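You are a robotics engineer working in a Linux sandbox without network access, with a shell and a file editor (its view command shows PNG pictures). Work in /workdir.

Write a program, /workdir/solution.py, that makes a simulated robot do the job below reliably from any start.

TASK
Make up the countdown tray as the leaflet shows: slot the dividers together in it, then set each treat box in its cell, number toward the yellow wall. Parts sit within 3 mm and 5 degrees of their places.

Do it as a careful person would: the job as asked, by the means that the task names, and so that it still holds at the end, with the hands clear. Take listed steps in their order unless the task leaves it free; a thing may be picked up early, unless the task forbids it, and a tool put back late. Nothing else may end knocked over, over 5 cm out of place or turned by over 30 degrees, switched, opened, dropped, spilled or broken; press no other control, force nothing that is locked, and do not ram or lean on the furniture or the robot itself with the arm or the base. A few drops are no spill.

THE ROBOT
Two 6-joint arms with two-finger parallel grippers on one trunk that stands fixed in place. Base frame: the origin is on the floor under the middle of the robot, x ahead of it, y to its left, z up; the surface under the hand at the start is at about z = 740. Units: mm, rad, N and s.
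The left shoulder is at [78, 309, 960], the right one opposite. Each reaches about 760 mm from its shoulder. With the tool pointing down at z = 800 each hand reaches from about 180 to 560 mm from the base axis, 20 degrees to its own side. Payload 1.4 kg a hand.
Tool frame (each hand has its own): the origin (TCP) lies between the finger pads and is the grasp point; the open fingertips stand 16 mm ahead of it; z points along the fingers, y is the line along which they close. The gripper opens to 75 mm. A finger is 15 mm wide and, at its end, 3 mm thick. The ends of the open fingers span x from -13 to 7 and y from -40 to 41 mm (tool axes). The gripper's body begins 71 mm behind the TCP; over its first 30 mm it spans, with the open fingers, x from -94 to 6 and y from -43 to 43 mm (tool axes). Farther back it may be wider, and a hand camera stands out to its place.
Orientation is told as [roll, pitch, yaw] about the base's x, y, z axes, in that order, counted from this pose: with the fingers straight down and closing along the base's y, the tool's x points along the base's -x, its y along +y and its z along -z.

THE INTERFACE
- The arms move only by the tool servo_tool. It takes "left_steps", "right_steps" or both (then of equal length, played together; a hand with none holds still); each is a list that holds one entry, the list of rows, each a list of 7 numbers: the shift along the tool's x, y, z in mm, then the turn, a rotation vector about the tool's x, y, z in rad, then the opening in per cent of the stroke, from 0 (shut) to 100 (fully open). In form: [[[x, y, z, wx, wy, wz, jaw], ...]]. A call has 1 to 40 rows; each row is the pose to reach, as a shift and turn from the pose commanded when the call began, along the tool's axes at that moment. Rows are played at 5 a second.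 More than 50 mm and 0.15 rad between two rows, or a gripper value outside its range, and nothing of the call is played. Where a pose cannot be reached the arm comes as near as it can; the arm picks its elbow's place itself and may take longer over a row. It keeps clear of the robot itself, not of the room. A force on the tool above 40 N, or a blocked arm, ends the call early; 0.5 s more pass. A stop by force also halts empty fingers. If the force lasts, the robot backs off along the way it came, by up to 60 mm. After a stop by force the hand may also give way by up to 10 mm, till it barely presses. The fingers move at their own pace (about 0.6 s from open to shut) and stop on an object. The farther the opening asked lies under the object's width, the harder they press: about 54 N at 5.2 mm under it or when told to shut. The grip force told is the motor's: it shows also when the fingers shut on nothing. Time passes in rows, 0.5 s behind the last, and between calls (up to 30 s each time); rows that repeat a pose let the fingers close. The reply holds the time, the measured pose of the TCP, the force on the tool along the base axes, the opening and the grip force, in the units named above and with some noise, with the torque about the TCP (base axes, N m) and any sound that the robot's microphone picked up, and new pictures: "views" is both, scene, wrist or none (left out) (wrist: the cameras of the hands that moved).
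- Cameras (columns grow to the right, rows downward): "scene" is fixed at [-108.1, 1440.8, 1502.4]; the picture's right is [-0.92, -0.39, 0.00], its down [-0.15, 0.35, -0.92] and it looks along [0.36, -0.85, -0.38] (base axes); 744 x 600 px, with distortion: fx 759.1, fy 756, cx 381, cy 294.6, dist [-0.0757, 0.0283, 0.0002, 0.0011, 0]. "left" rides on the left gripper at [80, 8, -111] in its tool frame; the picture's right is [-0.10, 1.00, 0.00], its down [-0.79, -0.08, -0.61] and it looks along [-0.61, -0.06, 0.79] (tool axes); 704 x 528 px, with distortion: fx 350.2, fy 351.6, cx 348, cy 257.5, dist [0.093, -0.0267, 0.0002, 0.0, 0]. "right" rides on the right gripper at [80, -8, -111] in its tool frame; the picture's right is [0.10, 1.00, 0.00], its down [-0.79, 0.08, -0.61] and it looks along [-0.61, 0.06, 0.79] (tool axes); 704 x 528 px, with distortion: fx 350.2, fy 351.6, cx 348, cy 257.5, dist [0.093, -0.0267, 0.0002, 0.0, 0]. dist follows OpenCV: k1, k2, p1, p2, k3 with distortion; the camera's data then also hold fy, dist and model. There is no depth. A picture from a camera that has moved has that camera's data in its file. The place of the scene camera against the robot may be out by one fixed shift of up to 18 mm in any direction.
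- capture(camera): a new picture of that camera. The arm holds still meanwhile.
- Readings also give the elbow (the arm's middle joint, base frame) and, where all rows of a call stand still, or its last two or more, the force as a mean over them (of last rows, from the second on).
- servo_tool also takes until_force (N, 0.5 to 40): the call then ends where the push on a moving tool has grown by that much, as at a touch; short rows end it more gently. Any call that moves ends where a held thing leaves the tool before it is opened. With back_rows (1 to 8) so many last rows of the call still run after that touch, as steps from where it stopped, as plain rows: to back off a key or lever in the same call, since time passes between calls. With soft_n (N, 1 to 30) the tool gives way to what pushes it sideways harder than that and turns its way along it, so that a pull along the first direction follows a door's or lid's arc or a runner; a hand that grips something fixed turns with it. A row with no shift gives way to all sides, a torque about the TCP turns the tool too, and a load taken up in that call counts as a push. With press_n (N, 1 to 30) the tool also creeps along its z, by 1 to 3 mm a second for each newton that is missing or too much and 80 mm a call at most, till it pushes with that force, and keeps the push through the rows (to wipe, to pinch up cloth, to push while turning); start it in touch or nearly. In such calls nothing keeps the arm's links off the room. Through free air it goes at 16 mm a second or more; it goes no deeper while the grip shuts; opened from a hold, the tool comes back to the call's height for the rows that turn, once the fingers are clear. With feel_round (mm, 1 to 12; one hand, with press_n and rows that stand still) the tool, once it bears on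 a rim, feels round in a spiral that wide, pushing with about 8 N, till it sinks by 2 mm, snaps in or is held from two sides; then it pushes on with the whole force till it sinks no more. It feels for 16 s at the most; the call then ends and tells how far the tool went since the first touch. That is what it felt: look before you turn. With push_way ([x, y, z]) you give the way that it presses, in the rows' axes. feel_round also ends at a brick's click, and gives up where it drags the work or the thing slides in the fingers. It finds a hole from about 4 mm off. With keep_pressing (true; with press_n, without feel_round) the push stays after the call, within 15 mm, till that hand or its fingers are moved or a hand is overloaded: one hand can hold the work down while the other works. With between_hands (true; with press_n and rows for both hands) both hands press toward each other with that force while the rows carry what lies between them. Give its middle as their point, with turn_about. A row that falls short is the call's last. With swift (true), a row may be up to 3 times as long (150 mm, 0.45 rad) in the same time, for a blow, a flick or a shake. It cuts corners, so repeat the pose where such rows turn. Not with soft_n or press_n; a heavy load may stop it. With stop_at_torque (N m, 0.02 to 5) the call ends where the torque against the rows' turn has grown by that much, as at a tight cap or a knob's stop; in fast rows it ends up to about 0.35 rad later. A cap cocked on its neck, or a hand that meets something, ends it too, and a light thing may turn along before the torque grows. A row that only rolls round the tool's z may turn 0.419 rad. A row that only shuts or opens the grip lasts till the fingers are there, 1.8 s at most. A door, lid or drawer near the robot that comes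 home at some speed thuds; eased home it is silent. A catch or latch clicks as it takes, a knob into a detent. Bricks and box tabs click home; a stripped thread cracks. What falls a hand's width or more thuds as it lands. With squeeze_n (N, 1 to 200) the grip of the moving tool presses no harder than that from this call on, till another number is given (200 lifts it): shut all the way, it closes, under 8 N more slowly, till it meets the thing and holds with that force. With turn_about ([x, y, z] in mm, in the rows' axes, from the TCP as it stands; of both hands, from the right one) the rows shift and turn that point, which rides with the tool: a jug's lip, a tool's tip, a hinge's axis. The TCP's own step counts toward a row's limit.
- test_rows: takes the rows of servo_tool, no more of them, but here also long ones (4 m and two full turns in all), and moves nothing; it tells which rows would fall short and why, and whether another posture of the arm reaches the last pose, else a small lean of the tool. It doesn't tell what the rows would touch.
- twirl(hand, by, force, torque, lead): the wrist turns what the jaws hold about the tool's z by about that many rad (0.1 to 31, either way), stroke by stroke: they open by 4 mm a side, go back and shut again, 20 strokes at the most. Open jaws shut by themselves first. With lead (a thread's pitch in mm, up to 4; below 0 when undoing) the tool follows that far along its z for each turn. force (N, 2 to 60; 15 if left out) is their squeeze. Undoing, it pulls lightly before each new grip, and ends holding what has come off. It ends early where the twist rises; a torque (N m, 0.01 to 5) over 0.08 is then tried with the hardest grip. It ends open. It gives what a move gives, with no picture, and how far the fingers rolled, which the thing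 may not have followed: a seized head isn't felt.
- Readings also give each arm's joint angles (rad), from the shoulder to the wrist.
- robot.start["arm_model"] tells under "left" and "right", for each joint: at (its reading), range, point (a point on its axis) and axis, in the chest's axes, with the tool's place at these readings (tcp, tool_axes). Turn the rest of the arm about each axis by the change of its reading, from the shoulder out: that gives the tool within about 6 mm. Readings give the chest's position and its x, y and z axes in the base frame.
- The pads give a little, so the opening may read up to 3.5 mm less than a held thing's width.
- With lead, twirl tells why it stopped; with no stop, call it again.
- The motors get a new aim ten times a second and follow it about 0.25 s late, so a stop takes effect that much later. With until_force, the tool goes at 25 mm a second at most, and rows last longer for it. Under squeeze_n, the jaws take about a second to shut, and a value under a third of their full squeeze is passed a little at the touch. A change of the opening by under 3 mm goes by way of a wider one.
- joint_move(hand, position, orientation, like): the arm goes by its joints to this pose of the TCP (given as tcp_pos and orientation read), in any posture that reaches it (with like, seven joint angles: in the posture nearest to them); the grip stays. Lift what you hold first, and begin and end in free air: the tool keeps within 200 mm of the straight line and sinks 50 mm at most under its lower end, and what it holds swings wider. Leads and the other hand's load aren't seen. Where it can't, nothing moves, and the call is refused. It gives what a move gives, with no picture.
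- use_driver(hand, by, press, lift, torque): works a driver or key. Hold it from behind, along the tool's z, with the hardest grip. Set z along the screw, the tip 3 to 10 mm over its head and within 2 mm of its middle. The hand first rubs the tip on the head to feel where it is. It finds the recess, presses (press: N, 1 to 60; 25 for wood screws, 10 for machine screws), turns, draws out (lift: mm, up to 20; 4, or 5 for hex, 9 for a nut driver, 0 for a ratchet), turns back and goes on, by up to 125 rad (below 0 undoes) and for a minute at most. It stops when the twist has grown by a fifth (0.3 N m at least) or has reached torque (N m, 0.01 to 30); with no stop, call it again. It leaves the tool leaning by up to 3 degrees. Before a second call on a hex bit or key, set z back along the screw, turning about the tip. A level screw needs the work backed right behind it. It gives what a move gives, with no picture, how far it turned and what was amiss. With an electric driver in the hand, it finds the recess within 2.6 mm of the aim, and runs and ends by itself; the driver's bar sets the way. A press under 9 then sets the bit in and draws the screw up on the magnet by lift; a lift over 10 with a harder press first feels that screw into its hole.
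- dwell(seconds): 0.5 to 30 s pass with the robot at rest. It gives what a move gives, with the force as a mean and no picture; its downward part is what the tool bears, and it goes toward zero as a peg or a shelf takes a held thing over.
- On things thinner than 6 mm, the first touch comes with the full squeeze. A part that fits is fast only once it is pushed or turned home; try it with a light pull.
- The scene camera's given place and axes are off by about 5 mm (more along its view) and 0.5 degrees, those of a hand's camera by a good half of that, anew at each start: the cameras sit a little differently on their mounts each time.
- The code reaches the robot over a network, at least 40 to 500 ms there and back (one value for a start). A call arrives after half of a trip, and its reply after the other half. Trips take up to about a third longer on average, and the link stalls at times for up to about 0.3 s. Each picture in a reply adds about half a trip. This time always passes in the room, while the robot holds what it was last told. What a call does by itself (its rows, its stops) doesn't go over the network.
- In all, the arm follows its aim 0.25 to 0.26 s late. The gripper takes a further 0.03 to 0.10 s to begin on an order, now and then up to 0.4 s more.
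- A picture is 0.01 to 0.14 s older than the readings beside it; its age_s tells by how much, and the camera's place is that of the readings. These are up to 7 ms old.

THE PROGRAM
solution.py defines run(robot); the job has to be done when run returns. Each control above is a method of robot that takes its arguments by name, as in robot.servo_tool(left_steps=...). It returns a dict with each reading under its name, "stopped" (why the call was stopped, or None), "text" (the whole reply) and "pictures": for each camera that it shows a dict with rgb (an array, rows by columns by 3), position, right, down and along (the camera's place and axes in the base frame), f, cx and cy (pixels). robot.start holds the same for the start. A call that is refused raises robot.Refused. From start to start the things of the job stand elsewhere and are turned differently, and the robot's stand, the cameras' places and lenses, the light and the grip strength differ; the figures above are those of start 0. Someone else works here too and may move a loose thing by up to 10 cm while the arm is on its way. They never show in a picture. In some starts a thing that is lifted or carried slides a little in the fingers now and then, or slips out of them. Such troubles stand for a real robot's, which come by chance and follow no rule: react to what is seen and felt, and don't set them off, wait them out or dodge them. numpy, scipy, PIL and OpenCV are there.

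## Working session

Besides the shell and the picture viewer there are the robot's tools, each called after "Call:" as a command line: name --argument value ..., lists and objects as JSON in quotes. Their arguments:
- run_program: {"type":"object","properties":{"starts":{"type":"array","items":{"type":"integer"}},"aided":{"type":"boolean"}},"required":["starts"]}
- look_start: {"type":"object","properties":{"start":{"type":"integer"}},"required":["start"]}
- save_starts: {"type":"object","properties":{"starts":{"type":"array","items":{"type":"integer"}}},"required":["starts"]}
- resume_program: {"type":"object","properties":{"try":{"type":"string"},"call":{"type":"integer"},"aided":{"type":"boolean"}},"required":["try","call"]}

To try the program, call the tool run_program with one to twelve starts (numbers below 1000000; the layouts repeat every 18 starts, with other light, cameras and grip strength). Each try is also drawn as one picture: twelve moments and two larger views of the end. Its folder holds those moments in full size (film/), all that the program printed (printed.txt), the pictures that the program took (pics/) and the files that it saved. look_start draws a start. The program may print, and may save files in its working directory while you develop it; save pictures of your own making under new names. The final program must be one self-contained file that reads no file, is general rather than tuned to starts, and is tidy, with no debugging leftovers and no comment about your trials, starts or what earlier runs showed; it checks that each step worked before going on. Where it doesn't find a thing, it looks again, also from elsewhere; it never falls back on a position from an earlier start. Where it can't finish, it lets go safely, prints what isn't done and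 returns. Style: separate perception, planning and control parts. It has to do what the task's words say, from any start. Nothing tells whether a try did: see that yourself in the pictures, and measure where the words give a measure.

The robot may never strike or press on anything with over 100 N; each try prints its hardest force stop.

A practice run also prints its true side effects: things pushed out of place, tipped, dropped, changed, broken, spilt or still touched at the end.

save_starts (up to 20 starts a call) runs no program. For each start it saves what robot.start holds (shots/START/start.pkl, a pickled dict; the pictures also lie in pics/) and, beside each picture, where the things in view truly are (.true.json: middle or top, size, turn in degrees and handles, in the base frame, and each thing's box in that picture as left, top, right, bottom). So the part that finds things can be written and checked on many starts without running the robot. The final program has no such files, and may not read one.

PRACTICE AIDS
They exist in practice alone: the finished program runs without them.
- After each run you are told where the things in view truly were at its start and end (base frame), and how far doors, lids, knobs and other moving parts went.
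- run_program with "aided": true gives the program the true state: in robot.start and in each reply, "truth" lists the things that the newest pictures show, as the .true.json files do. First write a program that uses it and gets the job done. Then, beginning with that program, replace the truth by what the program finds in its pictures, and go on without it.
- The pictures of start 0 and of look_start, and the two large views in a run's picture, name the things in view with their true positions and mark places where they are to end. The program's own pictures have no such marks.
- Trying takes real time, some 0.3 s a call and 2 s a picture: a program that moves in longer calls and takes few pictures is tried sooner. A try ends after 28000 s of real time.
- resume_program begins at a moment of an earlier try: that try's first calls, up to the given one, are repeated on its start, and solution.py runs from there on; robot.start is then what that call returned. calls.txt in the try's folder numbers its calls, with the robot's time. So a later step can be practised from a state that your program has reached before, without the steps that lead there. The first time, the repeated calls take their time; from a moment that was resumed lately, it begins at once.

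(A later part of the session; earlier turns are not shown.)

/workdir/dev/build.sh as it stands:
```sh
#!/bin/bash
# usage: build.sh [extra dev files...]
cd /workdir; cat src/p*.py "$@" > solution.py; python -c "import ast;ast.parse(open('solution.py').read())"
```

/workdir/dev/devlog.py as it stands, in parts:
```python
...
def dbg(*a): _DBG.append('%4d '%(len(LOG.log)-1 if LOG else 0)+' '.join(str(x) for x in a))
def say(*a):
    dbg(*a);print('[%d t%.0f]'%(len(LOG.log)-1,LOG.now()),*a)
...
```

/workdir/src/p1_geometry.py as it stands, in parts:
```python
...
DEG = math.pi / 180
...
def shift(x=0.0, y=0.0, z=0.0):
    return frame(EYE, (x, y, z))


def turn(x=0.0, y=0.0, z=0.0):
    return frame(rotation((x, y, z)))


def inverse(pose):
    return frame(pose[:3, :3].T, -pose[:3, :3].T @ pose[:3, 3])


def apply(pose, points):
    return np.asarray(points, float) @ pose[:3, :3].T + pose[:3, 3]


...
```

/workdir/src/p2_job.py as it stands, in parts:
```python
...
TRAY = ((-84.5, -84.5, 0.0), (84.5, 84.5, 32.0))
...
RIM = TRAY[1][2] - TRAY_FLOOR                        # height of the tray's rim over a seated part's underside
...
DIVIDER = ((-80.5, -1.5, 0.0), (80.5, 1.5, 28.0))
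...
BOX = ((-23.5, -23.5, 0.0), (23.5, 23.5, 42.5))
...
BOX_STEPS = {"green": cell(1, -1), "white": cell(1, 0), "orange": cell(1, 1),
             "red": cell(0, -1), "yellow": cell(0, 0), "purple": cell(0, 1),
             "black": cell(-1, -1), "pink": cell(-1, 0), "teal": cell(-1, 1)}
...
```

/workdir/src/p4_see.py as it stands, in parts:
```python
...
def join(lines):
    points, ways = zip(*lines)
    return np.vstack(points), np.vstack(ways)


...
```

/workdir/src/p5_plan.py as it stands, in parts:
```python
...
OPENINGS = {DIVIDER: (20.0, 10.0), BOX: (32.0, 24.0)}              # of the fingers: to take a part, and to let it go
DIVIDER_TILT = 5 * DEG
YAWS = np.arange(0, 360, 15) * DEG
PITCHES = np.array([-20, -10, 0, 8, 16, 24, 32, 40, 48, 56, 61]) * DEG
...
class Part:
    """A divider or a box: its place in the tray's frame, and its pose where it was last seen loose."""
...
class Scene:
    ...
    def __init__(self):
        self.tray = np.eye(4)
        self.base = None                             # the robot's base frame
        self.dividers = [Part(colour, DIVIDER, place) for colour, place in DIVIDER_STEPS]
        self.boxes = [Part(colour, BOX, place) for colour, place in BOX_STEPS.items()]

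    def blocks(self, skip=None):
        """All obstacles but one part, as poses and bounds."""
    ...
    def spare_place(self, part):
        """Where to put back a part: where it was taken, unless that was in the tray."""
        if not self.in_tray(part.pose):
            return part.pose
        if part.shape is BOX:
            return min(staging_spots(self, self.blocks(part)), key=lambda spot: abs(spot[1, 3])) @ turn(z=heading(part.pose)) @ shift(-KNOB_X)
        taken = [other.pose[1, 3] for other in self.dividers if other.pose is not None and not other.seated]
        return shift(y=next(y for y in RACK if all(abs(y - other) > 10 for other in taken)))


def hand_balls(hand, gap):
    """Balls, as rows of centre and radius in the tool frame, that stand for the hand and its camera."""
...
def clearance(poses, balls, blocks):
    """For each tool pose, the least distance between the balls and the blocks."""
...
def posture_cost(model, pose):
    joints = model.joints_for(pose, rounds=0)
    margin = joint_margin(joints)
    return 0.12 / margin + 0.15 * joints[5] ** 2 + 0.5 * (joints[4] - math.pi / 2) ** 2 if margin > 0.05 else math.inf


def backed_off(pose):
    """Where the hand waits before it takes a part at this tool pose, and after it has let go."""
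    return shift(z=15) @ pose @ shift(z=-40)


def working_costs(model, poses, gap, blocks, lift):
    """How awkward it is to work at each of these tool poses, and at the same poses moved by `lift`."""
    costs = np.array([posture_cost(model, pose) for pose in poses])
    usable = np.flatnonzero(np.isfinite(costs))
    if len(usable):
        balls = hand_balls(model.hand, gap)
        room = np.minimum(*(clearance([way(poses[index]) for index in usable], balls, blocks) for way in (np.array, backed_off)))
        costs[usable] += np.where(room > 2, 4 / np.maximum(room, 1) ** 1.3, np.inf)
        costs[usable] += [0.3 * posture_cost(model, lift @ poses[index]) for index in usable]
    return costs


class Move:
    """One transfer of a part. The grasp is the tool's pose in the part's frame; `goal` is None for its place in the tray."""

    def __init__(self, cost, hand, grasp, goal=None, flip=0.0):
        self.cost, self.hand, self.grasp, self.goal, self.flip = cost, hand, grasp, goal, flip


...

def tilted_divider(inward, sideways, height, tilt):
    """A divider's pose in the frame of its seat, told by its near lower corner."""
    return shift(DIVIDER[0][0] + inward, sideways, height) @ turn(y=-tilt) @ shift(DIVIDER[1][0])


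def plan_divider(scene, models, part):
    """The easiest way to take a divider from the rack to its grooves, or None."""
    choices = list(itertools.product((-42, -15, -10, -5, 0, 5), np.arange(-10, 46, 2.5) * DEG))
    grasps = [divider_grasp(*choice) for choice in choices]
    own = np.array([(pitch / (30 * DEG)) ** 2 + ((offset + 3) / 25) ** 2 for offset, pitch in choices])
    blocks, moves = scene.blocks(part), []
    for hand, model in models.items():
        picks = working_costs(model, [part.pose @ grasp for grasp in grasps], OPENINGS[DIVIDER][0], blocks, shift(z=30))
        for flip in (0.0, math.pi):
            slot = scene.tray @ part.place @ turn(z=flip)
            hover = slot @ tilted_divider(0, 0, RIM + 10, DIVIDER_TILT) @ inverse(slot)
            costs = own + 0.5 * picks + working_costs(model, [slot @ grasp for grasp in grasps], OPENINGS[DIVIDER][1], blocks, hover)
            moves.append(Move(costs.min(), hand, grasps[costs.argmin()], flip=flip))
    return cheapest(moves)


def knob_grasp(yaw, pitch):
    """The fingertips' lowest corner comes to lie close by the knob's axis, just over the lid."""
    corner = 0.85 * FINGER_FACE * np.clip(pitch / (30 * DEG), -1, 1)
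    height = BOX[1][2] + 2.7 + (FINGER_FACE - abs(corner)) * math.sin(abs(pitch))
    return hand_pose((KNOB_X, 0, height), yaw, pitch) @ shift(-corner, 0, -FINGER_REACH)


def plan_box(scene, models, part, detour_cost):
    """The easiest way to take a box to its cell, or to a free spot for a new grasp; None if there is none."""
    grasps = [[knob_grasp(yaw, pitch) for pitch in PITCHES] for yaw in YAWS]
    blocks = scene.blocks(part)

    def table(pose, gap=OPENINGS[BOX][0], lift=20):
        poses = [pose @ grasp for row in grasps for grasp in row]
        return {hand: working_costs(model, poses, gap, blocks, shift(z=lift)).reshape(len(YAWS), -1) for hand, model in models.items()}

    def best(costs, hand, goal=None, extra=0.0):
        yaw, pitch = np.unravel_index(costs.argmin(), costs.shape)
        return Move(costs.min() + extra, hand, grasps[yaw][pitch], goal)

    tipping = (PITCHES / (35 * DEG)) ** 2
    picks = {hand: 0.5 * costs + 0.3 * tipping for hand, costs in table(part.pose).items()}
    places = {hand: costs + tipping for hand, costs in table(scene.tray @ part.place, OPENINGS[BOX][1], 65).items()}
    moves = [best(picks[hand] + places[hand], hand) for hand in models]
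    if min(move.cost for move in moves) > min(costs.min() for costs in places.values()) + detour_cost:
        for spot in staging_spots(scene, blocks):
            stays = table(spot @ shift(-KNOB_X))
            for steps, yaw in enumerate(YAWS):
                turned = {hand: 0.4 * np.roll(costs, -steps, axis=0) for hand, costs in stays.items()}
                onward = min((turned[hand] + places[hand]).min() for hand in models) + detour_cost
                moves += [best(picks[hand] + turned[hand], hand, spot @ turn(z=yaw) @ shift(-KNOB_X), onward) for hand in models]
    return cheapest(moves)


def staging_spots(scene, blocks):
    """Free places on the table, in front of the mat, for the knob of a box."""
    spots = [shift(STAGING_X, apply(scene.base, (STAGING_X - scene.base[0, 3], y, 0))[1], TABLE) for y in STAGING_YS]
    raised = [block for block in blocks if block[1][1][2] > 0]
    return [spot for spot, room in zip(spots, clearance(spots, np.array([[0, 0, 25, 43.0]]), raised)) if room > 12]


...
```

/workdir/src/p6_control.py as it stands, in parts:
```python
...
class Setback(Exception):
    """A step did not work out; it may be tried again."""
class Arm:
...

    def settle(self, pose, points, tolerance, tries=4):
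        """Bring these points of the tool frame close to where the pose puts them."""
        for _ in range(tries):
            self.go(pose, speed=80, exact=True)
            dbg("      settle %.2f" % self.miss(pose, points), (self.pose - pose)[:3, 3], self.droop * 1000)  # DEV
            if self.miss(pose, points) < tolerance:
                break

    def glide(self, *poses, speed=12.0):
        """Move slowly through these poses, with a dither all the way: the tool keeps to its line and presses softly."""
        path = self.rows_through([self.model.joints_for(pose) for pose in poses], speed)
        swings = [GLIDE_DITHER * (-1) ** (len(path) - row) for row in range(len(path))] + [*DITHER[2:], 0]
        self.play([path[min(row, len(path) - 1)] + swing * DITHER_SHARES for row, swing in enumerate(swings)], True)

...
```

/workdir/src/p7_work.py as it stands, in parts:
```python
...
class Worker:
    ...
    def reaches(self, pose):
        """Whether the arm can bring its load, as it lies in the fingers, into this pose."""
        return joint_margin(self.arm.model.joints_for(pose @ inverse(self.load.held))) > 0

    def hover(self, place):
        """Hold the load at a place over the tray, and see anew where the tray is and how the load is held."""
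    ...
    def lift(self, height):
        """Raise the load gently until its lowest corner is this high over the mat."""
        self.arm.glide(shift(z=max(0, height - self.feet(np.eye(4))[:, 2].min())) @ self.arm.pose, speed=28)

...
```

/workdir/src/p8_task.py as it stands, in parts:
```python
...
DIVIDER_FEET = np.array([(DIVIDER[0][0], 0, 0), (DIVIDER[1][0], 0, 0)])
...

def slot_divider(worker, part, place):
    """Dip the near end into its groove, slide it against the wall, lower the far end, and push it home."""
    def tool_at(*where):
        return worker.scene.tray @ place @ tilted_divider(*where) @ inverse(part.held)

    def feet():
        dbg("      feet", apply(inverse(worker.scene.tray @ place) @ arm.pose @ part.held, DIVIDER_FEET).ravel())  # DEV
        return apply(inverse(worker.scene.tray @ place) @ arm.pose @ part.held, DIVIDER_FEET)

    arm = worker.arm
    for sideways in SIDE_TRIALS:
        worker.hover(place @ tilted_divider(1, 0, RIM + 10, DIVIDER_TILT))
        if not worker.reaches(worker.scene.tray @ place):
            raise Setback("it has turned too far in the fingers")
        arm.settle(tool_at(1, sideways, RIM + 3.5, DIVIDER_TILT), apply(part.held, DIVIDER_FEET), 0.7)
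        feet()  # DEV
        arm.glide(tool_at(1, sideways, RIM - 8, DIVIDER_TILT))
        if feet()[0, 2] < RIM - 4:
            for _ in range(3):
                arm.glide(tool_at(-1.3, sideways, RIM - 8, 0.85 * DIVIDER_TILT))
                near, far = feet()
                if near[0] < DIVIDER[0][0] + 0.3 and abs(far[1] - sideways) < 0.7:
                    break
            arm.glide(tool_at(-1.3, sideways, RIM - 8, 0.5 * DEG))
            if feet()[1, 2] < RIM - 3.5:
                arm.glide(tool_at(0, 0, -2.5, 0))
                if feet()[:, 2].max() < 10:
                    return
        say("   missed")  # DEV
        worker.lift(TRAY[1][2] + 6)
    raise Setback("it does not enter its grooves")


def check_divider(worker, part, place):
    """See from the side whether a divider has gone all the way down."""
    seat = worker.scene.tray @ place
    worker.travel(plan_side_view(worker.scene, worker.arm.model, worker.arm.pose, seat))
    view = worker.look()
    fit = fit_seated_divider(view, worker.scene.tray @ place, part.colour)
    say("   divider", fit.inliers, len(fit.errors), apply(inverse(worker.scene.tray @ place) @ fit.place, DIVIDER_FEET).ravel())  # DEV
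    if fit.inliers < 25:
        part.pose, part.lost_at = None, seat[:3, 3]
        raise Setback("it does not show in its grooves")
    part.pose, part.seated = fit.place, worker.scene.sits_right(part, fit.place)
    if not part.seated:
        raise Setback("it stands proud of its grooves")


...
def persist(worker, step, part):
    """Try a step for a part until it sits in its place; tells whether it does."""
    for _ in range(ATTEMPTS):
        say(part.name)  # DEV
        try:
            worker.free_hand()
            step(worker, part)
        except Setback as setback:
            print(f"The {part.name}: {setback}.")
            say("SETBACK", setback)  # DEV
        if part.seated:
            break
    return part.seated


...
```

View /workdir/pics/a.png

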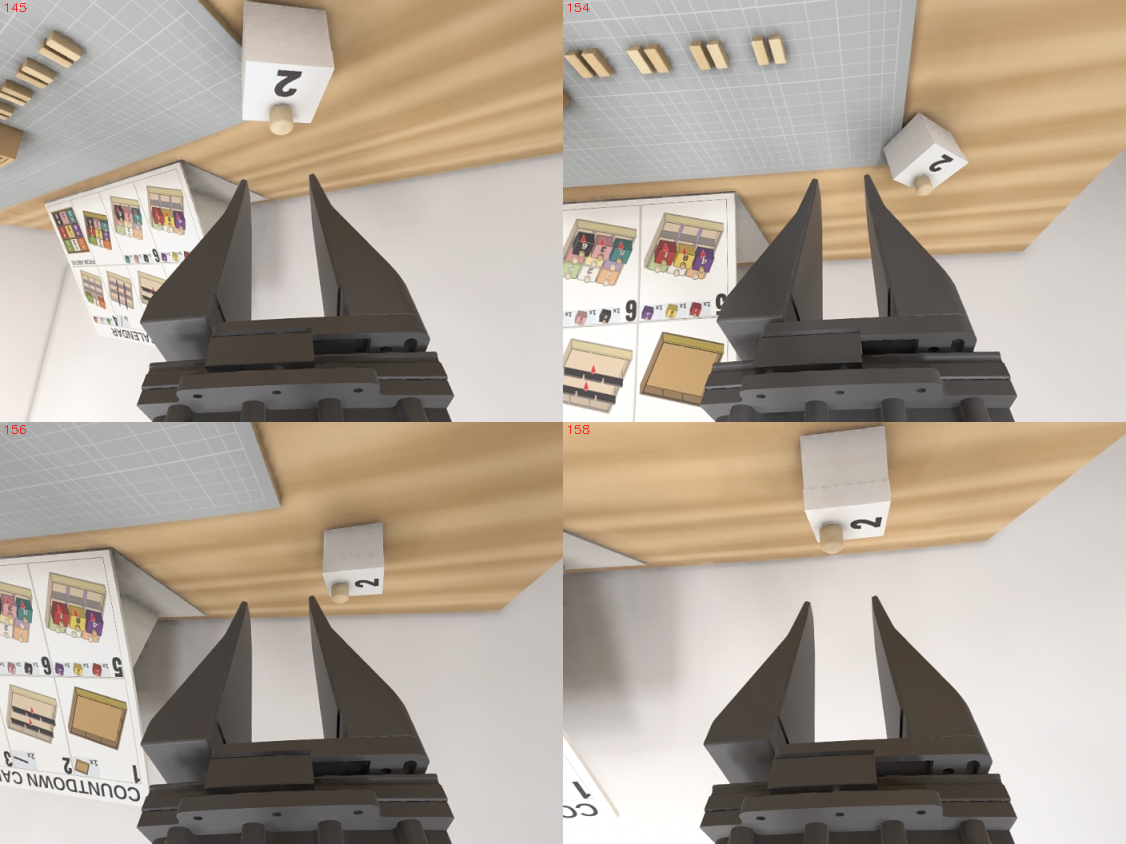

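```bash
cd /workdir && python - <<'E'
p='/workdir/src/p5_plan.py';s=open(p).read()
s=s.replace('''        self.boxes = [Part(colour, BOX, place) for colour, place in BOX_STEPS.items()]
''','''        self.boxes = [Part(colour, BOX, place) for colour, place in BOX_STEPS.items()]
        self.failures = []                           # tool poses at which a step went wrong
''')
old=s[s.index("def working_costs("):s.index("class Move:")]
new='''def working_costs(scene, part, model, poses, gap, lift):
    """How awkward it is to work on a part at each of these tool poses, and at the same poses moved by `lift`."""
    costs = np.array([posture_cost(model, pose) for pose in poses])
    usable = np.flatnonzero(np.isfinite(costs))
    if len(usable):
        poses, balls, blocks = np.array(poses)[usable], hand_balls(model.hand, gap), scene.blocks(part)
        room = np.minimum(clearance(poses, balls, blocks), clearance(backed_off(poses), balls, blocks))
        costs[usable] += np.where(room > 2, 4 / np.maximum(room, 1) ** 1.3, np.inf)
        costs[usable] += [0.3 * posture_cost(model, lift @ pose) for pose in poses]
        for failure in scene.failures:
            near = np.linalg.norm((poses - failure)[:, :3, 3], axis=1) < 90
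            costs[usable] += near * np.exp(-((poses - failure)[:, :3, :3] ** 2).sum((1, 2)) / 0.15)
    return costs


'''
s=s.replace(old,new)
s=s.replace('''    blocks, moves = scene.blocks(part), []
    for hand, model in models.items():
        picks = working_costs(model, [part.pose @ grasp for grasp in grasps], OPENINGS[DIVIDER][0], blocks, shift(z=30))''','''    moves = []
    for hand, model in models.items():
        picks = working_costs(scene, part, model, [part.pose @ grasp for grasp in grasps], OPENINGS[DIVIDER][0], shift(z=30))''')
s=s.replace("working_costs(model, [slot @ grasp for grasp in grasps], OPENINGS[DIVIDER][1], blocks, hover)","working_costs(scene, part, model, [slot @ grasp for grasp in grasps], OPENINGS[DIVIDER][1], hover)")
s=s.replace('''    grasps = [[knob_grasp(yaw, pitch) for pitch in PITCHES] for yaw in YAWS]
    blocks = scene.blocks(part)
''','''    grasps = [[knob_grasp(yaw, pitch) for pitch in PITCHES] for yaw in YAWS]
''')
s=s.replace("working_costs(model, poses, gap, blocks, shift(z=lift))","working_costs(scene, part, model, poses, gap, shift(z=lift))")
s=s.replace("for spot in staging_spots(scene, blocks):","for spot in staging_spots(scene, part):")
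s=s.replace("def staging_spots(scene, blocks):","def staging_spots(scene, part):").replace("[block for block in blocks if block[1][1][2] > 0]","[block for block in scene.blocks(part) if block[1][1][2] > 0]")
s=s.replace("staging_spots(self, self.blocks(part))","staging_spots(self, part)")
s=s.replace('''def tilted_divider(inward, sideways, height, tilt):
    """A divider's pose in the frame of its seat, told by its near lower corner."""
    return shift(DIVIDER[0][0] + inward, sideways, height) @ turn(y=-tilt) @ shift(DIVIDER[1][0])''','''def tilted_divider(inward, sideways, height, tilt, swing=0.0):
    """A divider's pose in the frame of its seat, told by its near lower corner and turned about that."""
    return shift(DIVIDER[0][0] + inward, sideways, height) @ turn(z=swing) @ turn(y=-tilt) @ shift(DIVIDER[1][0])''')
open(p,'w').write(s)
p='/workdir/src/p8_task.py';s=open(p).read()
old=s[s.index("def slot_divider("):s.index("def check_divider(")]
new='''def slot_divider(worker, part, place):
    """Dip the near end into its groove, lower the far end, and push it home. An end that misses feels sideways."""
    def tool_at(*where):
        return worker.scene.tray @ place @ tilted_divider(*where) @ inverse(part.held)

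    def feet():
        dbg("      feet", apply(inverse(worker.scene.tray @ place) @ arm.pose @ part.held, DIVIDER_FEET).ravel())  # DEV
        return apply(inverse(worker.scene.tray @ place) @ arm.pose @ part.held, DIVIDER_FEET)

    def near_end_enters():
        arm.glide(tool_at(0.5, 0, RIM - 8, DIVIDER_TILT))
        near = feet()[0]
        for width in (0, 2, 2.5, 4):
            dbg("     near", width)  # DEV
            inward = -1.3 if near[2] < RIM - 4 else 0.5
            arm.glide(*(tool_at(inward, way * width, RIM - 8, 0.9 * DIVIDER_TILT) for way in TO_AND_FRO[not width:]), speed=5)
            near = feet()[0]
            if near[2] < RIM - 4 and near[0] < DIVIDER[0][0] + 0.6:
                return True
        return False

    def far_end_enters():
        for swing in (0, 1.2 * DEG, 2.2 * DEG):
            dbg("     far", swing / DEG)  # DEV
            arm.glide(*(tool_at(-1.3, 0, RIM - 12, 1.4 * DEG, way * swing) for way in TO_AND_FRO[not swing:]), speed=3 if swing else 10)
            if feet()[1, 2] < RIM - 4:
                return True
        return False

    arm = worker.arm
    for _ in range(5):
        worker.hover(place @ tilted_divider(0.5, 0, RIM + 10, DIVIDER_TILT))
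        if not worker.reaches(worker.scene.tray @ place):
            raise Setback("it has turned too far in the fingers")
        arm.settle(tool_at(0.5, 0, RIM + 4, DIVIDER_TILT), apply(part.held, DIVIDER_FEET), 0.9)
        feet()  # DEV
        if near_end_enters() and far_end_enters():
            arm.glide(tool_at(0, 0, -2.5, 0))
            if feet()[:, 2].max() < 10:
                return
        say("   missed")  # DEV
        worker.lift(TRAY[1][2] + 6)
    raise Setback("it does not enter its grooves")


'''
new=new.replace("TO_AND_FRO[not width:]","to_and_fro(width)").replace("TO_AND_FRO[not swing:]","to_and_fro(swing)").replace("way * width","sideways").replace("way * swing","angle").replace("for way in to_and_fro(width)","for sideways in to_and_fro(width)").replace("for way in to_and_fro(swing)","for angle in to_and_fro(swing)")
s=s.replace(old,'''def to_and_fro(width):
    return (width, -width, 0) if width else (0,)


'''+new)
s=s.replace('''            say("SETBACK", setback)  # DEV
''','''            say("SETBACK", setback)  # DEV
            worker.scene.failures += [worker.arm.pose] if worker.arm else []
''')
open(p,'w').write(s)
p='/workdir/src/p6_control.py';s=open(p).read()
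s=s.replace("tolerance, tries=4):","tolerance):").replace("for _ in range(tries):","for _ in range(3):")
open(p,'w').write(s)
E
python dev/t21.py 2 6 && bash dev/build.sh dev/devlog.py
```

```text
2 (530.0, -5.0) ['l3.2 p38 o-8 h51', 'l1.5 p20 o-4 h67', 'l1.8 p28 o2 h67', 'l1.3 p20 o1 h67']
    green r2.2 p32 h79 | white l3.3 p40 h67 | orange r2.9 p48 h79 | red r2.7 p40 h79 | yellow l2.1 p32 h67 | purple r4.0 p40 h79 > l1.4 p24 h67 | black r1.0 p16 h67 | pink l3.8 p40 h67 > r1.2 p16 h69 | teal r1.5 p24 h79 5.2
6 (530.0, 195.0) ['l1.3 p7 o-5 h51', 'l1.0 p5 o-5 h67', 'l0.8 p7 o-5 h67', 'l0.8 p7 o-5 h67']
    green r3.4 p8 h67 > l1.3 p24 h67 | white l3.1 p48 h67 | orange r3.6 p16 h67 > l1.2 p24 h79 | red l1.5 p24 h63 | yellow l1.4 p16 h67 | purple r3.0 p16 h67 > l0.8 p16 h79 | black r3.5 p48 h67 > l0.8 p8 h69 | pink l0.9 p8 h67 | teal r2.8 p8 h67 > l0.6 p8 h80 9.8
```

Call:
run_program --starts '[62,63,65,61,55,60]'

```text
start 62: the program ran to its end; ended at 1571 s after 561 calls; force stops 0; side effects: none; picture: runs/010_start62/film.png
truly, at the start (base frame, mm): black divider middle [530.0, 120.0, 760.0], turned 0.0 degrees; purple divider middle [530.0, 162.0, 760.0], turned 0.0 degrees; black divider middle [530.0, 204.0, 760.0], turned 0.0 degrees; purple divider middle [530.0, 246.0, 760.0], turned 0.0 degrees; orange treat box middle [417.0, -352.0, 775.0], turned 85.0 degrees; white treat box middle [303.0, 222.0, 769.0], turned 175.0 degrees; green treat box middle [677.0, -370.0, 775.0], turned 149.0 degrees; purple treat box middle [516.0, -165.0, 775.0], turned -5.0 degrees; yellow treat box middle [670.0, 311.0, 775.0], turned -32.0 degrees; red treat box middle [401.0, -233.0, 773.0], turned 38.0 degrees; teal treat box middle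 [658.0, -520.0, 769.0], turned 36.0 degrees; pink treat box middle [657.0, 152.0, 775.0], turned 136.0 degrees; black treat box middle [430.0, -436.0, 775.0], turned 110.0 degrees; countdown tray middle [530.0, -5.0, 762.0], turned -90.0 degrees; countdown project board middle [565.0, -55.0, 747.0], turned -90.0 degrees
truly, at the end (base frame, mm): black divider middle [557.0, -4.0, 764.0], turned -90.0 degrees; orange treat box middle [583.0, 49.0, 779.0], turned -90.0 degrees; white treat box middle [584.0, -4.0, 779.0], turned -91.0 degrees; green treat box middle [583.0, -57.0, 779.0], turned -90.0 degrees; purple treat box middle [530.0, 47.0, 779.0], turned -90.0 degrees; yellow treat box middle [531.0, -3.0, 779.0], turned -90.0 degrees; red treat box middle [532.0, -57.0, 779.0], turned -90.0 degrees; teal treat box middle [478.0, 49.0, 779.0], turned -90.0 degrees; pink treat box middle [478.0, -4.0, 779.0], turned -90.0 degrees; black treat box middle [477.0, -57.0, 779.0], turned -90.0 degrees
[18 t26] SEARCH white treat box None
[20 t41]    found [-227.07  227.29   -5.89] False
[20 t41] black divider
[41 t103]    divider 81 83 [-80.49  -0.08 -16.19  80.49  -0.08 -18.11]
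[41 t103] black divider
[61 t159]    divider 140 144 [-80.55   0.14   1.79  80.45   0.28   1.  ]
[61 t159] purple divider
[80 t212]    divider 133 133 [-80.62  -0.06   0.32  80.38  -0.31   0.41]
[80 t212] purple divider
[99 t262]    divider 136 140 [-80.54   0.04  -0.37  80.46  -0.05  -0.44]
[99 t262] green treat box
[114 t306] white treat box
[128 t348] orange treat box
[148 t408] SEEK TRAY
[158 t438] SEEK TRAY
[168 t468] SEEK TRAY
The orange treat box: the tray does not show.
[176 t490] SETBACK the tray does not show
[176 t490] orange treat box
[189 t522] SEEK TRAY
[199 t552] SEEK TRAY
[209 t581] SEEK TRAY
The orange treat box: the tray does not show.
[217 t603] SETBACK the tray does not show
[217 t603] orange treat box
[231 t638] SEEK TRAY
[241 t668] SEEK TRAY
[251 t699] SEEK TRAY
The orange treat box: the tray does not show.
[259 t720] SETBACK the tray does not show
[259 t720] orange treat box
[272 t753] SEEK TRAY
[282 t783] SEEK TRAY
[292 t812] SEEK TRAY
The orange treat box: the tray does not show.
[300 t834] SETBACK the tray does not show
[300 t834] orange treat box
[313 t866] SEEK TRAY
[323 t895] SEEK TRAY
[333 t925] SEEK TRAY
The orange treat box: the tray does not show.
[341 t946] SETBACK the tray does not show
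[341 t946] orange treat box
[355 t982] SEEK TRAY
[365 t1011] SEEK TRAY
[375 t1041] SEEK TRAY
The orange treat box: the tray does not show.
[383 t1062] SETBACK the tray does not show
[383 t1062] orange treat box
[397 t1098] SEEK TRAY
[407 t1126] SEEK TRAY
[417 t1156] SEEK TRAY
The orange treat box: the tray does not show.
[425 t1178] SETBACK the tray does not show
[425 t1178] red treat box
[446 t1240] yellow treat box
[461 t1281] purple treat box
[477 t1328] black treat box
[491 t1368] pink treat box
[515 t1433] teal treat box
[546 t1525] orange treat box
The tray is made up.
real 2157 cpu 246 calls 562 pics 178

start 63: the program ran to its end; ended at 561 s after 245 calls; force stops 0; side effects: none; picture: runs/010_start63/film.png
truly, at the start (base frame, mm): black divider middle [530.0, 120.0, 760.0], turned 0.0 degrees; purple divider middle [530.0, 162.0, 760.0], turned 0.0 degrees; black divider middle [530.0, 204.0, 760.0], turned 0.0 degrees; purple divider middle [530.0, 246.0, 760.0], turned 0.0 degrees; orange treat box middle [354.0, -251.0, 769.0], turned 54.0 degrees; white treat box middle [677.0, 216.0, 775.0], turned -108.0 degrees; green treat box middle [511.0, -321.0, 775.0], turned -109.0 degrees; purple treat box middle [453.0, -394.0, 775.0], turned -96.0 degrees; yellow treat box middle [512.0, 393.0, 769.0], turned 158.0 degrees; red treat box middle [481.0, -227.0, 775.0], turned 100.0 degrees; teal treat box middle [556.0, -155.0, 775.0], turned 170.0 degrees; pink treat box middle [400.0, 158.0, 773.0], turned 167.0 degrees; black treat box middle [671.0, -302.0, 775.0], turned -139.0 degrees; countdown tray middle [530.0, -5.0, 762.0], turned -90.0 degrees; countdown project board middle [565.0, -55.0, 747.0], turned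 -90.0 degrees
truly, at the end (base frame, mm): black divider middle [558.0, -5.0, 764.0], turned -90.0 degrees; purple divider middle [531.0, -32.0, 764.0], turned 0.0 degrees; black divider middle [505.0, -5.0, 764.0], turned -90.0 degrees; purple divider middle [531.0, 22.0, 764.0], turned 0.0 degrees; orange treat box middle [583.0, 49.0, 779.0], turned -90.0 degrees; white treat box middle [584.0, -6.0, 779.0], turned -90.0 degrees; green treat box middle [584.0, -58.0, 779.0], turned -90.0 degrees; purple treat box middle [531.0, 48.0, 779.0], turned -90.0 degrees; yellow treat box middle [533.0, -5.0, 779.0], turned -90.0 degrees; red treat box middle [531.0, -57.0, 779.0], turned -90.0 degrees; teal treat box middle [478.0, 49.0, 779.0], turned -90.0 degrees; pink treat box middle [478.0, -5.0, 779.0], turned -90.0 degrees; black treat box middle [479.0, -58.0, 779.0], turned -90.0 degrees
[18 t18] black divider
[37 t73]    divider 148 152 [-80.54   0.09   0.95  80.46   0.21   0.71]
[37 t73] black divider
[56 t118]    divider 145 145 [-80.56   0.09   1.11  80.44   0.25   0.42]
[56 t118] purple divider
[74 t159]    divider 132 133 [-80.6   -0.05   0.15  80.4   -0.29   0.49]
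[74 t159] purple divider
[91 t196]    divider 146 146 [-80.55   0.02  -0.11  80.45  -0.1   -0.02]
[91 t196] green treat box
[105 t228] white treat box
[120 t262] orange treat box
[144 t323] red treat box
[158 t358] yellow treat box
[183 t415] purple treat box
[198 t450] black treat box
[211 t478] pink treat box
[225 t513] teal treat box
The tray is made up.
real 637 cpu 33 calls 246 pics 56

start 65: the program ran to its end; ended at 605 s after 256 calls; force stops 0; side effects: none; picture: runs/010_start65/film.png
truly, at the start (base frame, mm): black divider middle [530.0, 120.0, 760.0], turned 0.0 degrees; purple divider middle [530.0, 162.0, 760.0], turned 0.0 degrees; black divider middle [530.0, 204.0, 760.0], turned 0.0 degrees; purple divider middle [530.0, 246.0, 760.0], turned 0.0 degrees; orange treat box middle [338.0, -234.0, 769.0], turned -146.0 degrees; white treat box middle [472.0, 420.0, 769.0], turned 127.0 degrees; green treat box middle [499.0, -234.0, 775.0], turned 169.0 degrees; purple treat box middle [616.0, -446.0, 775.0], turned 155.0 degrees; yellow treat box middle [473.0, 289.0, 775.0], turned 163.0 degrees; red treat box middle [707.0, -205.0, 775.0], turned -91.0 degrees; teal treat box middle [668.0, -349.0, 775.0], turned 37.0 degrees; pink treat box middle [671.0, 318.0, 775.0], turned 21.0 degrees; black treat box middle [333.0, -447.0, 769.0], turned -100.0 degrees; countdown tray middle [530.0, -5.0, 762.0], turned -90.0 degrees; countdown project board middle [565.0, -55.0, 747.0], turned -90.0 degrees
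truly, at the end (base frame, mm): purple divider middle [530.0, -31.0, 764.0], turned 0.0 degrees; black divider middle [504.0, -4.0, 764.0], turned -90.0 degrees; purple divider middle [530.0, 23.0, 764.0], turned 0.0 degrees; orange treat box middle [583.0, 49.0, 779.0], turned -90.0 degrees; white treat box middle [583.0, -5.0, 779.0], turned -90.0 degrees; green treat box middle [584.0, -57.0, 779.0], turned -90.0 degrees; purple treat box middle [530.0, 48.0, 779.0], turned -90.0 degrees; yellow treat box middle [530.0, -4.0, 779.0], turned -90.0 degrees; red treat box middle [531.0, -57.0, 779.0], turned -90.0 degrees; teal treat box middle [476.0, 49.0, 779.0], turned -90.0 degrees; pink treat box middle [478.0, -4.0, 779.0], turned -89.0 degrees; black treat box middle [478.0, -57.0, 779.0], turned -90.0 degrees
[18 t18] black divider
[37 t73]    divider 147 150 [-80.52   0.08   1.1   80.48   0.15   0.87]
[37 t73] black divider
[55 t116]    divider 150 150 [-80.52   0.     0.34  80.48   0.06   0.04]
[55 t116] purple divider
[73 t160]    divider 142 142 [-80.61  -0.07   0.42  80.39  -0.31   0.45]
[73 t160] purple divider
[91 t199]    divider 150 150 [-80.53   0.08  -0.98  80.46  -0.06   0.13]
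[91 t199] green treat box
[106 t234] white treat box
[135 t306] orange treat box
[150 t344] red treat box
[165 t379] yellow treat box
[179 t415] purple treat box
[196 t455] black treat box
[209 t484] pink treat box
[224 t520] teal treat box
[227 t531] MOVED teal treat box [26.86 57.85  0.03  0.05  0.05  3.14]
The tray is made up.
real 723 cpu 36 calls 257 pics 57

start 61: the program ran to its end; ended at 807 s after 319 calls; force stops 0; side effects: none; picture: runs/010_start61/film.png
truly, at the start (base frame, mm): black divider middle [530.0, 220.0, 760.0], turned 0.0 degrees; purple divider middle [530.0, 262.0, 760.0], turned 0.0 degrees; black divider middle [530.0, 304.0, 760.0], turned 0.0 degrees; purple divider middle [530.0, 346.0, 760.0], turned 0.0 degrees; orange treat box middle [531.0, -420.0, 769.0], turned -43.0 degrees; white treat box middle [714.0, 451.0, 774.0], turned 146.0 degrees; green treat box middle [334.0, -223.0, 769.0], turned 66.0 degrees; purple treat box middle [721.0, -284.0, 774.0], turned -51.0 degrees; yellow treat box middle [721.0, 315.0, 774.0], turned 147.0 degrees; red treat box middle [692.0, -34.0, 775.0], turned 60.0 degrees; teal treat box middle [593.0, -138.0, 775.0], turned -18.0 degrees; pink treat box middle [592.0, 497.0, 769.0], turned 108.0 degrees; black treat box middle [404.0, -316.0, 773.0], turned -17.0 degrees; countdown tray middle [530.0, 95.0, 762.0], turned -90.0 degrees; countdown project board middle [565.0, 45.0, 747.0], turned -90.0 degrees
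truly, at the end (base frame, mm): black divider middle [558.0, 95.0, 764.0], turned -90.0 degrees; purple divider middle [531.0, 69.0, 764.0], turned 0.0 degrees; black divider middle [505.0, 95.0, 764.0], turned -90.0 degrees; purple divider middle [531.0, 122.0, 764.0], turned 0.0 degrees; orange treat box middle [583.0, 149.0, 779.0], turned -90.0 degrees; white treat box middle [584.0, 97.0, 779.0], turned -90.0 degrees; green treat box middle [585.0, 43.0, 779.0], turned -90.0 degrees; purple treat box middle [531.0, 148.0, 779.0], turned -90.0 degrees; yellow treat box middle [532.0, 96.0, 779.0], turned -90.0 degrees; red treat box middle [531.0, 42.0, 779.0], turned -90.0 degrees; teal treat box middle [478.0, 147.0, 779.0], turned -90.0 degrees; pink treat box middle [479.0, 95.0, 779.0], turned -90.0 degrees; black treat box middle [477.0, 43.0, 779.0], turned -90.0 degrees
[18 t22] black divider
[37 t79]    divider 128 130 [-80.5   -0.2  -11.16  80.49  -0.23 -12.26]
[37 t79] black divider
[51 t125]    missed
[63 t151]    divider 168 168 [-80.61   0.13   0.63  80.39   0.36   0.62]
[63 t151] purple divider
[80 t192]    divider 158 158 [-80.62  -0.05   0.29  80.38  -0.29   0.48]
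[80 t192] purple divider
[97 t232]    divider 153 159 [-80.52   0.06  -0.76  80.48  -0.     0.38]
[97 t232] green treat box
[124 t303] white treat box
[150 t365] orange treat box
[178 t437] red treat box
[206 t514] yellow treat box
[231 t575] purple treat box
[259 t649] black treat box
[273 t686] pink treat box
[289 t731] teal treat box
The tray is made up.
real 1003 cpu 42 calls 320 pics 67

start 55: the program ran to its end; ended at 570 s after 253 calls; force stops 0; side effects: none; picture: runs/010_start55/film.png
truly, at the start (base frame, mm): black divider middle [480.0, -30.0, 760.0], turned 0.0 degrees; purple divider middle [480.0, 12.0, 760.0], turned 0.0 degrees; black divider middle [480.0, 54.0, 760.0], turned 0.0 degrees; purple divider middle [480.0, 96.0, 760.0], turned 0.0 degrees; orange treat box middle [299.0, -249.0, 769.0], turned 120.0 degrees; white treat box middle [406.0, 285.0, 769.0], turned 62.0 degrees; green treat box middle [630.0, -237.0, 775.0], turned 11.0 degrees; purple treat box middle [509.0, -681.0, 769.0], turned -111.0 degrees; yellow treat box middle [646.0, 156.0, 775.0], turned -3.0 degrees; red treat box middle [529.0, -321.0, 775.0], turned -104.0 degrees; teal treat box middle [467.0, -479.0, 775.0], turned 35.0 degrees; pink treat box middle [351.0, 174.0, 773.0], turned 94.0 degrees; black treat box middle [627.0, -367.0, 775.0], turned -35.0 degrees; countdown tray middle [480.0, -155.0, 762.0], turned -90.0 degrees; countdown project board middle [515.0, -205.0, 747.0], turned -90.0 degrees
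truly, at the end (base frame, mm): black divider middle [507.0, -157.0, 764.0], turned 90.0 degrees; purple divider middle [480.0, -184.0, 764.0], turned 0.0 degrees; black divider middle [454.0, -157.0, 764.0], turned 90.0 degrees; purple divider middle [481.0, -130.0, 764.0], turned 0.0 degrees; orange treat box middle [533.0, -104.0, 779.0], turned -90.0 degrees; white treat box middle [534.0, -157.0, 779.0], turned -90.0 degrees; green treat box middle [533.0, -209.0, 779.0], turned -90.0 degrees; purple treat box middle [481.0, -105.0, 779.0], turned -90.0 degrees; yellow treat box middle [481.0, -158.0, 779.0], turned -90.0 degrees; red treat box middle [480.0, -210.0, 779.0], turned -90.0 degrees; teal treat box middle [428.0, -104.0, 779.0], turned -90.0 degrees; pink treat box middle [428.0, -157.0, 779.0], turned -90.0 degrees; black treat box middle [426.0, -210.0, 779.0], turned -90.0 degrees
[18 t18] black divider
[38 t81]    divider 154 159 [-80.47   0.06  -0.79  80.53   0.13  -0.57]
[38 t81] black divider
[59 t131]    divider 154 157 [-80.5   -0.05   1.17  80.5   -0.05   1.36]
[59 t131] purple divider
[77 t172]    divider 141 148 [-80.53  -0.05  -0.26  80.47   0.02  -0.5 ]
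[77 t172] purple divider
[96 t213]    divider 117 118 [-80.59   0.05   0.07  80.41   0.27   0.69]
[96 t213] green treat box
[109 t242] white treat box
[128 t288]    CALL stopped in row 10 (right hand): the held thing left the tool; the commanded pose is now the measured one []
The white treat box: the right arm stopped short: stopped in row 10 (right hand): the held thing left the tool; the commanded pose is now the measured one.
[129 t289] SETBACK the right arm stopped short: stopped in row 10 (right hand): the held thing left the tool; the commanded pose is now the measured one
[129 t289] white treat box
[132 t292] SEARCH white treat box [-71.6  111.14   0.  ]
[134 t294]    found [-123.5   215.63   -1.65] False
[148 t323] orange treat box
[160 t353] red treat box
[175 t385] yellow treat box
[190 t420] purple treat box
[205 t457] black treat box
[218 t484] pink treat box
[220 t491] MOVED pink treat box [ 50.95 -62.67   5.63  -0.42  -9.8  -15.52]
[235 t525] teal treat box
The tray is made up.
real 691 cpu 35 calls 254 pics 57

start 60: the program ran to its end; ended at 724 s after 305 calls; force stops 1, the hardest at 40 N; side effects: none; picture: runs/010_start60/film.png
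truly, at the start (base frame, mm): black divider middle [530.0, 320.0, 760.0], turned 0.0 degrees; purple divider middle [530.0, 362.0, 760.0], turned 0.0 degrees; black divider middle [530.0, 404.0, 760.0], turned 0.0 degrees; purple divider middle [530.0, 446.0, 760.0], turned 0.0 degrees; orange treat box middle [533.0, -83.0, 775.0], turned 0.0 degrees; white treat box middle [624.0, 635.0, 769.0], turned -9.0 degrees; green treat box middle [515.0, -279.0, 772.0], turned 90.0 degrees; purple treat box middle [537.0, -172.0, 775.0], turned -113.0 degrees; yellow treat box middle [327.0, 260.0, 769.0], turned 138.0 degrees; red treat box middle [532.0, 5.0, 775.0], turned -156.0 degrees; teal treat box middle [427.0, -237.0, 775.0], turned -124.0 degrees; pink treat box middle [446.0, 588.0, 769.0], turned 20.0 degrees; black treat box middle [699.0, -176.0, 775.0], turned 107.0 degrees; countdown tray middle [530.0, 195.0, 762.0], turned -90.0 degrees; countdown project board middle [565.0, 145.0, 747.0], turned -90.0 degrees
truly, at the end (base frame, mm): black divider middle [556.0, 196.0, 764.0], turned -90.0 degrees; purple divider middle [530.0, 170.0, 764.0], turned 0.0 degrees; black divider middle [503.0, 196.0, 764.0], turned -90.0 degrees; purple divider middle [530.0, 223.0, 764.0], turned 0.0 degrees; orange treat box middle [582.0, 250.0, 779.0], turned -90.0 degrees; white treat box middle [582.0, 196.0, 779.0], turned -90.0 degrees; green treat box middle [582.0, 143.0, 779.0], turned -90.0 degrees; purple treat box middle [529.0, 249.0, 779.0], turned -90.0 degrees; yellow treat box middle [531.0, 198.0, 779.0], turned -90.0 degrees; red treat box middle [531.0, 143.0, 779.0], turned -90.0 degrees; teal treat box middle [476.0, 250.0, 779.0],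 turned -90.0 degrees; pink treat box middle [477.0, 196.0, 779.0], turned -90.0 degrees; black treat box middle [477.0, 143.0, 779.0], turned -90.0 degrees
[20 t23] black divider
[39 t81]    divider 164 164 [-80.56   0.06   0.46  80.44   0.19   0.21]
[39 t81] black divider
[59 t137]    divider 163 164 [-80.61   0.12   1.25  80.39   0.36   0.48]
[59 t137] purple divider
[78 t182]    divider 159 163 [-80.43   0.14  -0.46  80.57   0.04  -0.14]
[78 t182] purple divider
[96 t224]    divider 159 160 [-80.57  -0.01  -0.14  80.43  -0.16   0.3 ]
[96 t224] green treat box
[123 t291] white treat box
[135 t320] orange treat box
[148 t354]    CALL stopped in row 16 (right hand): the arm was blocked; the commanded pose is now the measured one []
The orange treat box: the right arm stopped short: stopped in row 16 (right hand): the arm was blocked; the commanded pose is now the measured one.
[149 t355] SETBACK the right arm stopped short: stopped in row 16 (right hand): the arm was blocked; the commanded pose is now the measured one
[149 t355] orange treat box
[166 t395] red treat box
[175 t418]    missed
[185 t438] yellow treat box
[200 t476] purple treat box
[213 t508]    CALL stopped in row 17 (right hand): the arm was blocked; the commanded pose is now the measured one []
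The purple treat box: the right arm stopped short: stopped in row 17 (right hand): the arm was blocked; the commanded pose is now the measured one.
[214 t509] SETBACK the right arm stopped short: stopped in row 17 (right hand): the arm was blocked; the commanded pose is now the measured one
[214 t509] purple treat box
[231 t548] black treat box
[256 t612] pink treat box
[270 t646] teal treat box
[283 t678]    CALL stopped in row 17 (right hand): the force on the tool passed its limit at 40 N (the readings are from after the stop); the commanded pose is now the measured one []
The teal treat box: the right arm stopped short: stopped in row 17 (right hand): the force on the tool passed its limit at 40 N (the readings are from after the stop); the commanded pose is now the measured one.
[284 t679] SETBACK the right arm stopped short: stopped in row 17 (right hand): the force on the tool passed its limit at 40 N (the readings are from after the stop); the commanded pose is now the measured one
[284 t679] teal treat box
[302 t717]    seated white shown 0.50 sup 0.92 col 1.00 knob 0.73 [-0.41  0.04  0.15 -0.17 -0.09 -0.34]
[302 t717] white treat box
[302 t717] SEARCH white treat box [52.31  1.53  4.  ]
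[304 t720]    found [51.38  1.85  4.83] True
The tray is made up.
real 986 cpu 39 calls 306 pics 65
```

```bash
cd /workdir && sed -n '/135 orange treat box/,/166 red/p' runs/010_start60/debug.txt | cut -c1-170; python - <<'E'
import pickle
L,V=pickle.load(open('/workdir/runs/010_start60/log.pkl','rb'))
for i in (147,148,213,283): print(i,L[i][0],'\n'.join(l for l in L[i][2]['text'].split('\n') if 'chest' not in l and 'finger' not in l))
E
ls runs/010_start60/film
```

```text
 135 orange treat box
 135   plan right 3.5 pitch 16 [-179.5  -250.84]
 138    look True 839 tray 155 189 [-0.45  2.02] -0.12
 138    box shown 1.00 sup 1.11 col 1.00 knob 1.00 lead 1.26 [-0.01 -0.27  0.08  0.21 -0.12  0.09]
 139       approach [0.43 2.95 0.1 ]
 140       approach [ 0.67 -1.21 -0.14]
 141       approach [ 0.77 -0.78  2.02]
 142    gap 13.0
 144    look True 508 tray 158 160 [-0.68  1.83] 0.04
 145    set down [-1.84 -1.84 -1.81 -1.81 -1.88 -1.88 -1.85 -1.85]
 147   plan left 1.2 pitch 24 False
 148    CALL stopped in row 16 (right hand): the arm was blocked; the commanded pose is now the measured one []
 149 SETBACK the right arm stopped short: stopped in row 16 (right hand): the arm was blocked; the commanded pose is now the measured one
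 149 orange treat box
 149   plan left 1.2 pitch 24 False
 152    look True 598 tray 146 148 [-0.87  1.7 ] 0.09
 152    box shown 1.00 sup 1.24 col 1.00 knob 1.00 lead 1.49 [-0.23  0.79 -0.34 -0.17 -0.12 -0.52]
 153       approach [ 0.71  1.8  -0.43]
 154       approach [ 2.12  0.43 -0.43]
 155       approach [ 1.42  0.61 -0.04]
 156    gap 13.0
 158    look True 629 tray 72 77 [-0.94  1.77] -0.23
 158    held 116 124 [ 0.06 -0.03  0.23 -0.97  0.11 -1.23]
 159       box [ 1.26  1.54 21.47 -0.05 -0.24  0.24]
 160       box [ 1.26  2.37 -0.86  0.11 -0.28  0.2 ]
 161       approach [1.69 2.41 0.91]
 162       approach [-0.12  1.48 -1.  ]
 163       approach [0.08 0.57 0.59]
 166    look True 752 tray 105 119 [-0.88  2.  ] -0.35
 166    seated orange shown 1.00 sup 1.62 col 1.00 knob 1.00 [-0.75  0.91  0.21 -0.53  0.03 -0.21]
 166 red treat box
147 servo_tool t: 350.1
left_tcp_pos: [212.6, 428.6, 1030.2]
left_orientation: [0.0, -0.07, 0.702]
left_ft_force: [-0.8, -0.9, -0.7]
left_wrist_torque: [0.04, -0.02, 0.05]
left_joint angles: [-0.7, -0.152, 0.0, 1.754, 1.47, 1.571, 0.002]
left_elbow: [45.1, 287.0, 1221.1]
right_tcp_pos: [344.5, -38.6, 855.2]
right_orientation: [0.084, -0.264, -0.307]
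right_ft_force: [-0.5, -1.3, -2.5]
right_wrist_torque: [0.06, -0.01, 0.0]
right_joint angles: [0.726, 0.421, 0.0, 1.806, 0.703, 1.751, 1.002]
right_elbow: [156.0, -215.0, 1200.9]
right joints allow a turn about the tool's z of: [1.047, -3.142]
148 servo_tool t: 354.0
left_tcp_pos: [212.7, 428.5, 1030.3]
left_orientation: [0.0, -0.07, 0.702]
left_ft_force: [-0.3, 0.0, -0.9]
left_wrist_torque: [-0.01, 0.0, 0.01]
left_joint angles: [-0.7, -0.152, 0.0, 1.754, 1.47, 1.571, 0.002]
left_elbow: [45.1, 287.0, 1221.1]
right_tcp_pos: [214.4, -413.8, 1026.1]
right_orientation: [-0.009, -0.066, -0.682]
right_ft_force: [0.2, -0.1, 1.4]
right_wrist_torque: [0.05, -0.04, 0.04]
right_joint angles: [-0.635, -0.182, 0.0, 1.796, 1.459, 1.581, 0.047]
right_elbow: [38.1, -283.9, 1220.0]
right joints allow a turn about the tool's z of: [2.094, -2.269]
the right forearm leant on something, up to 34 N
stops so far: 1
stopped in row 16 (right hand): the arm was blocked; the commanded pose is now the measured one
213 servo_tool t: 508.3
left_tcp_pos: [212.4, 425.6, 1027.5]
left_orientation: [0.007, -0.068, 0.698]
left_ft_force: [0.3, -0.5, 1.0]
left_mean force: [-0.25, -0.83, -0.73]
left_wrist_torque: [-0.03, -0.04, -0.01]
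left_joint angles: [-0.686, -0.161, 0.0, 1.773, 1.461, 1.578, 0.014]
left_elbow: [43.0, 285.9, 1221.0]
right_tcp_pos: [212.9, -414.6, 1025.3]
right_orientation: [-0.01, -0.063, -0.658]
right_ft_force: [1.0, -0.4, 1.2]
right_mean force: [-3.4, 2.51, -3.59]
right_wrist_torque: [0.09, 0.04, 0.02]
right_joint angles: [-0.637, -0.182, 0.0, 1.801, 1.461, 1.583, 0.021]
right_elbow: [38.0, -283.9, 1220.2]
right joints allow a turn about the tool's z of: [2.094, -2.269]
the right forearm leant on something, up to 43 N
stops so far: 2
stopped in row 17 (right hand): the arm was blocked; the commanded pose is now the measured one
283 servo_tool t: 678.5
left_tcp_pos: [210.8, 424.4, 1028.8]
left_orientation: [0.009, -0.07, 0.7]
left_ft_force: [-0.3, -0.6, -0.5]
left_wrist_torque: [-0.02, -0.01, -0.02]
left_joint angles: [-0.684, -0.168, 0.0, 1.773, 1.466, 1.581, 0.014]
left_elbow: [40.8, 285.1, 1220.1]
right_tcp_pos: [213.9, -414.5, 1025.9]
right_orientation: [-0.009, -0.061, -0.653]
right_ft_force: [0.3, 0.0, 1.8]
right_wrist_torque: [0.08, 0.08, 0.02]
right_joint angles: [-0.635, -0.176, 0.0, 1.794, 1.464, 1.58, 0.017]
right_elbow: [39.0, -283.9, 1220.1]
right joints allow a turn about the tool's z of: [2.094, -2.269]
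the right forearm leant on something, up to 14 N
stops so far: 3, the hardest at 40 N
stopped in row 17 (right hand): the force on the tool passed its limit at 40 N (the readings are from after the stop); the commanded pose is now the measured one
00_0s.png
01_38s.png
02_73s.png
03_103s.png
04_133s.png
05_174s.png
06_236s.png
07_296s.png
08_378s.png
09_469s.png
10_607s.png
11_724s.png
```

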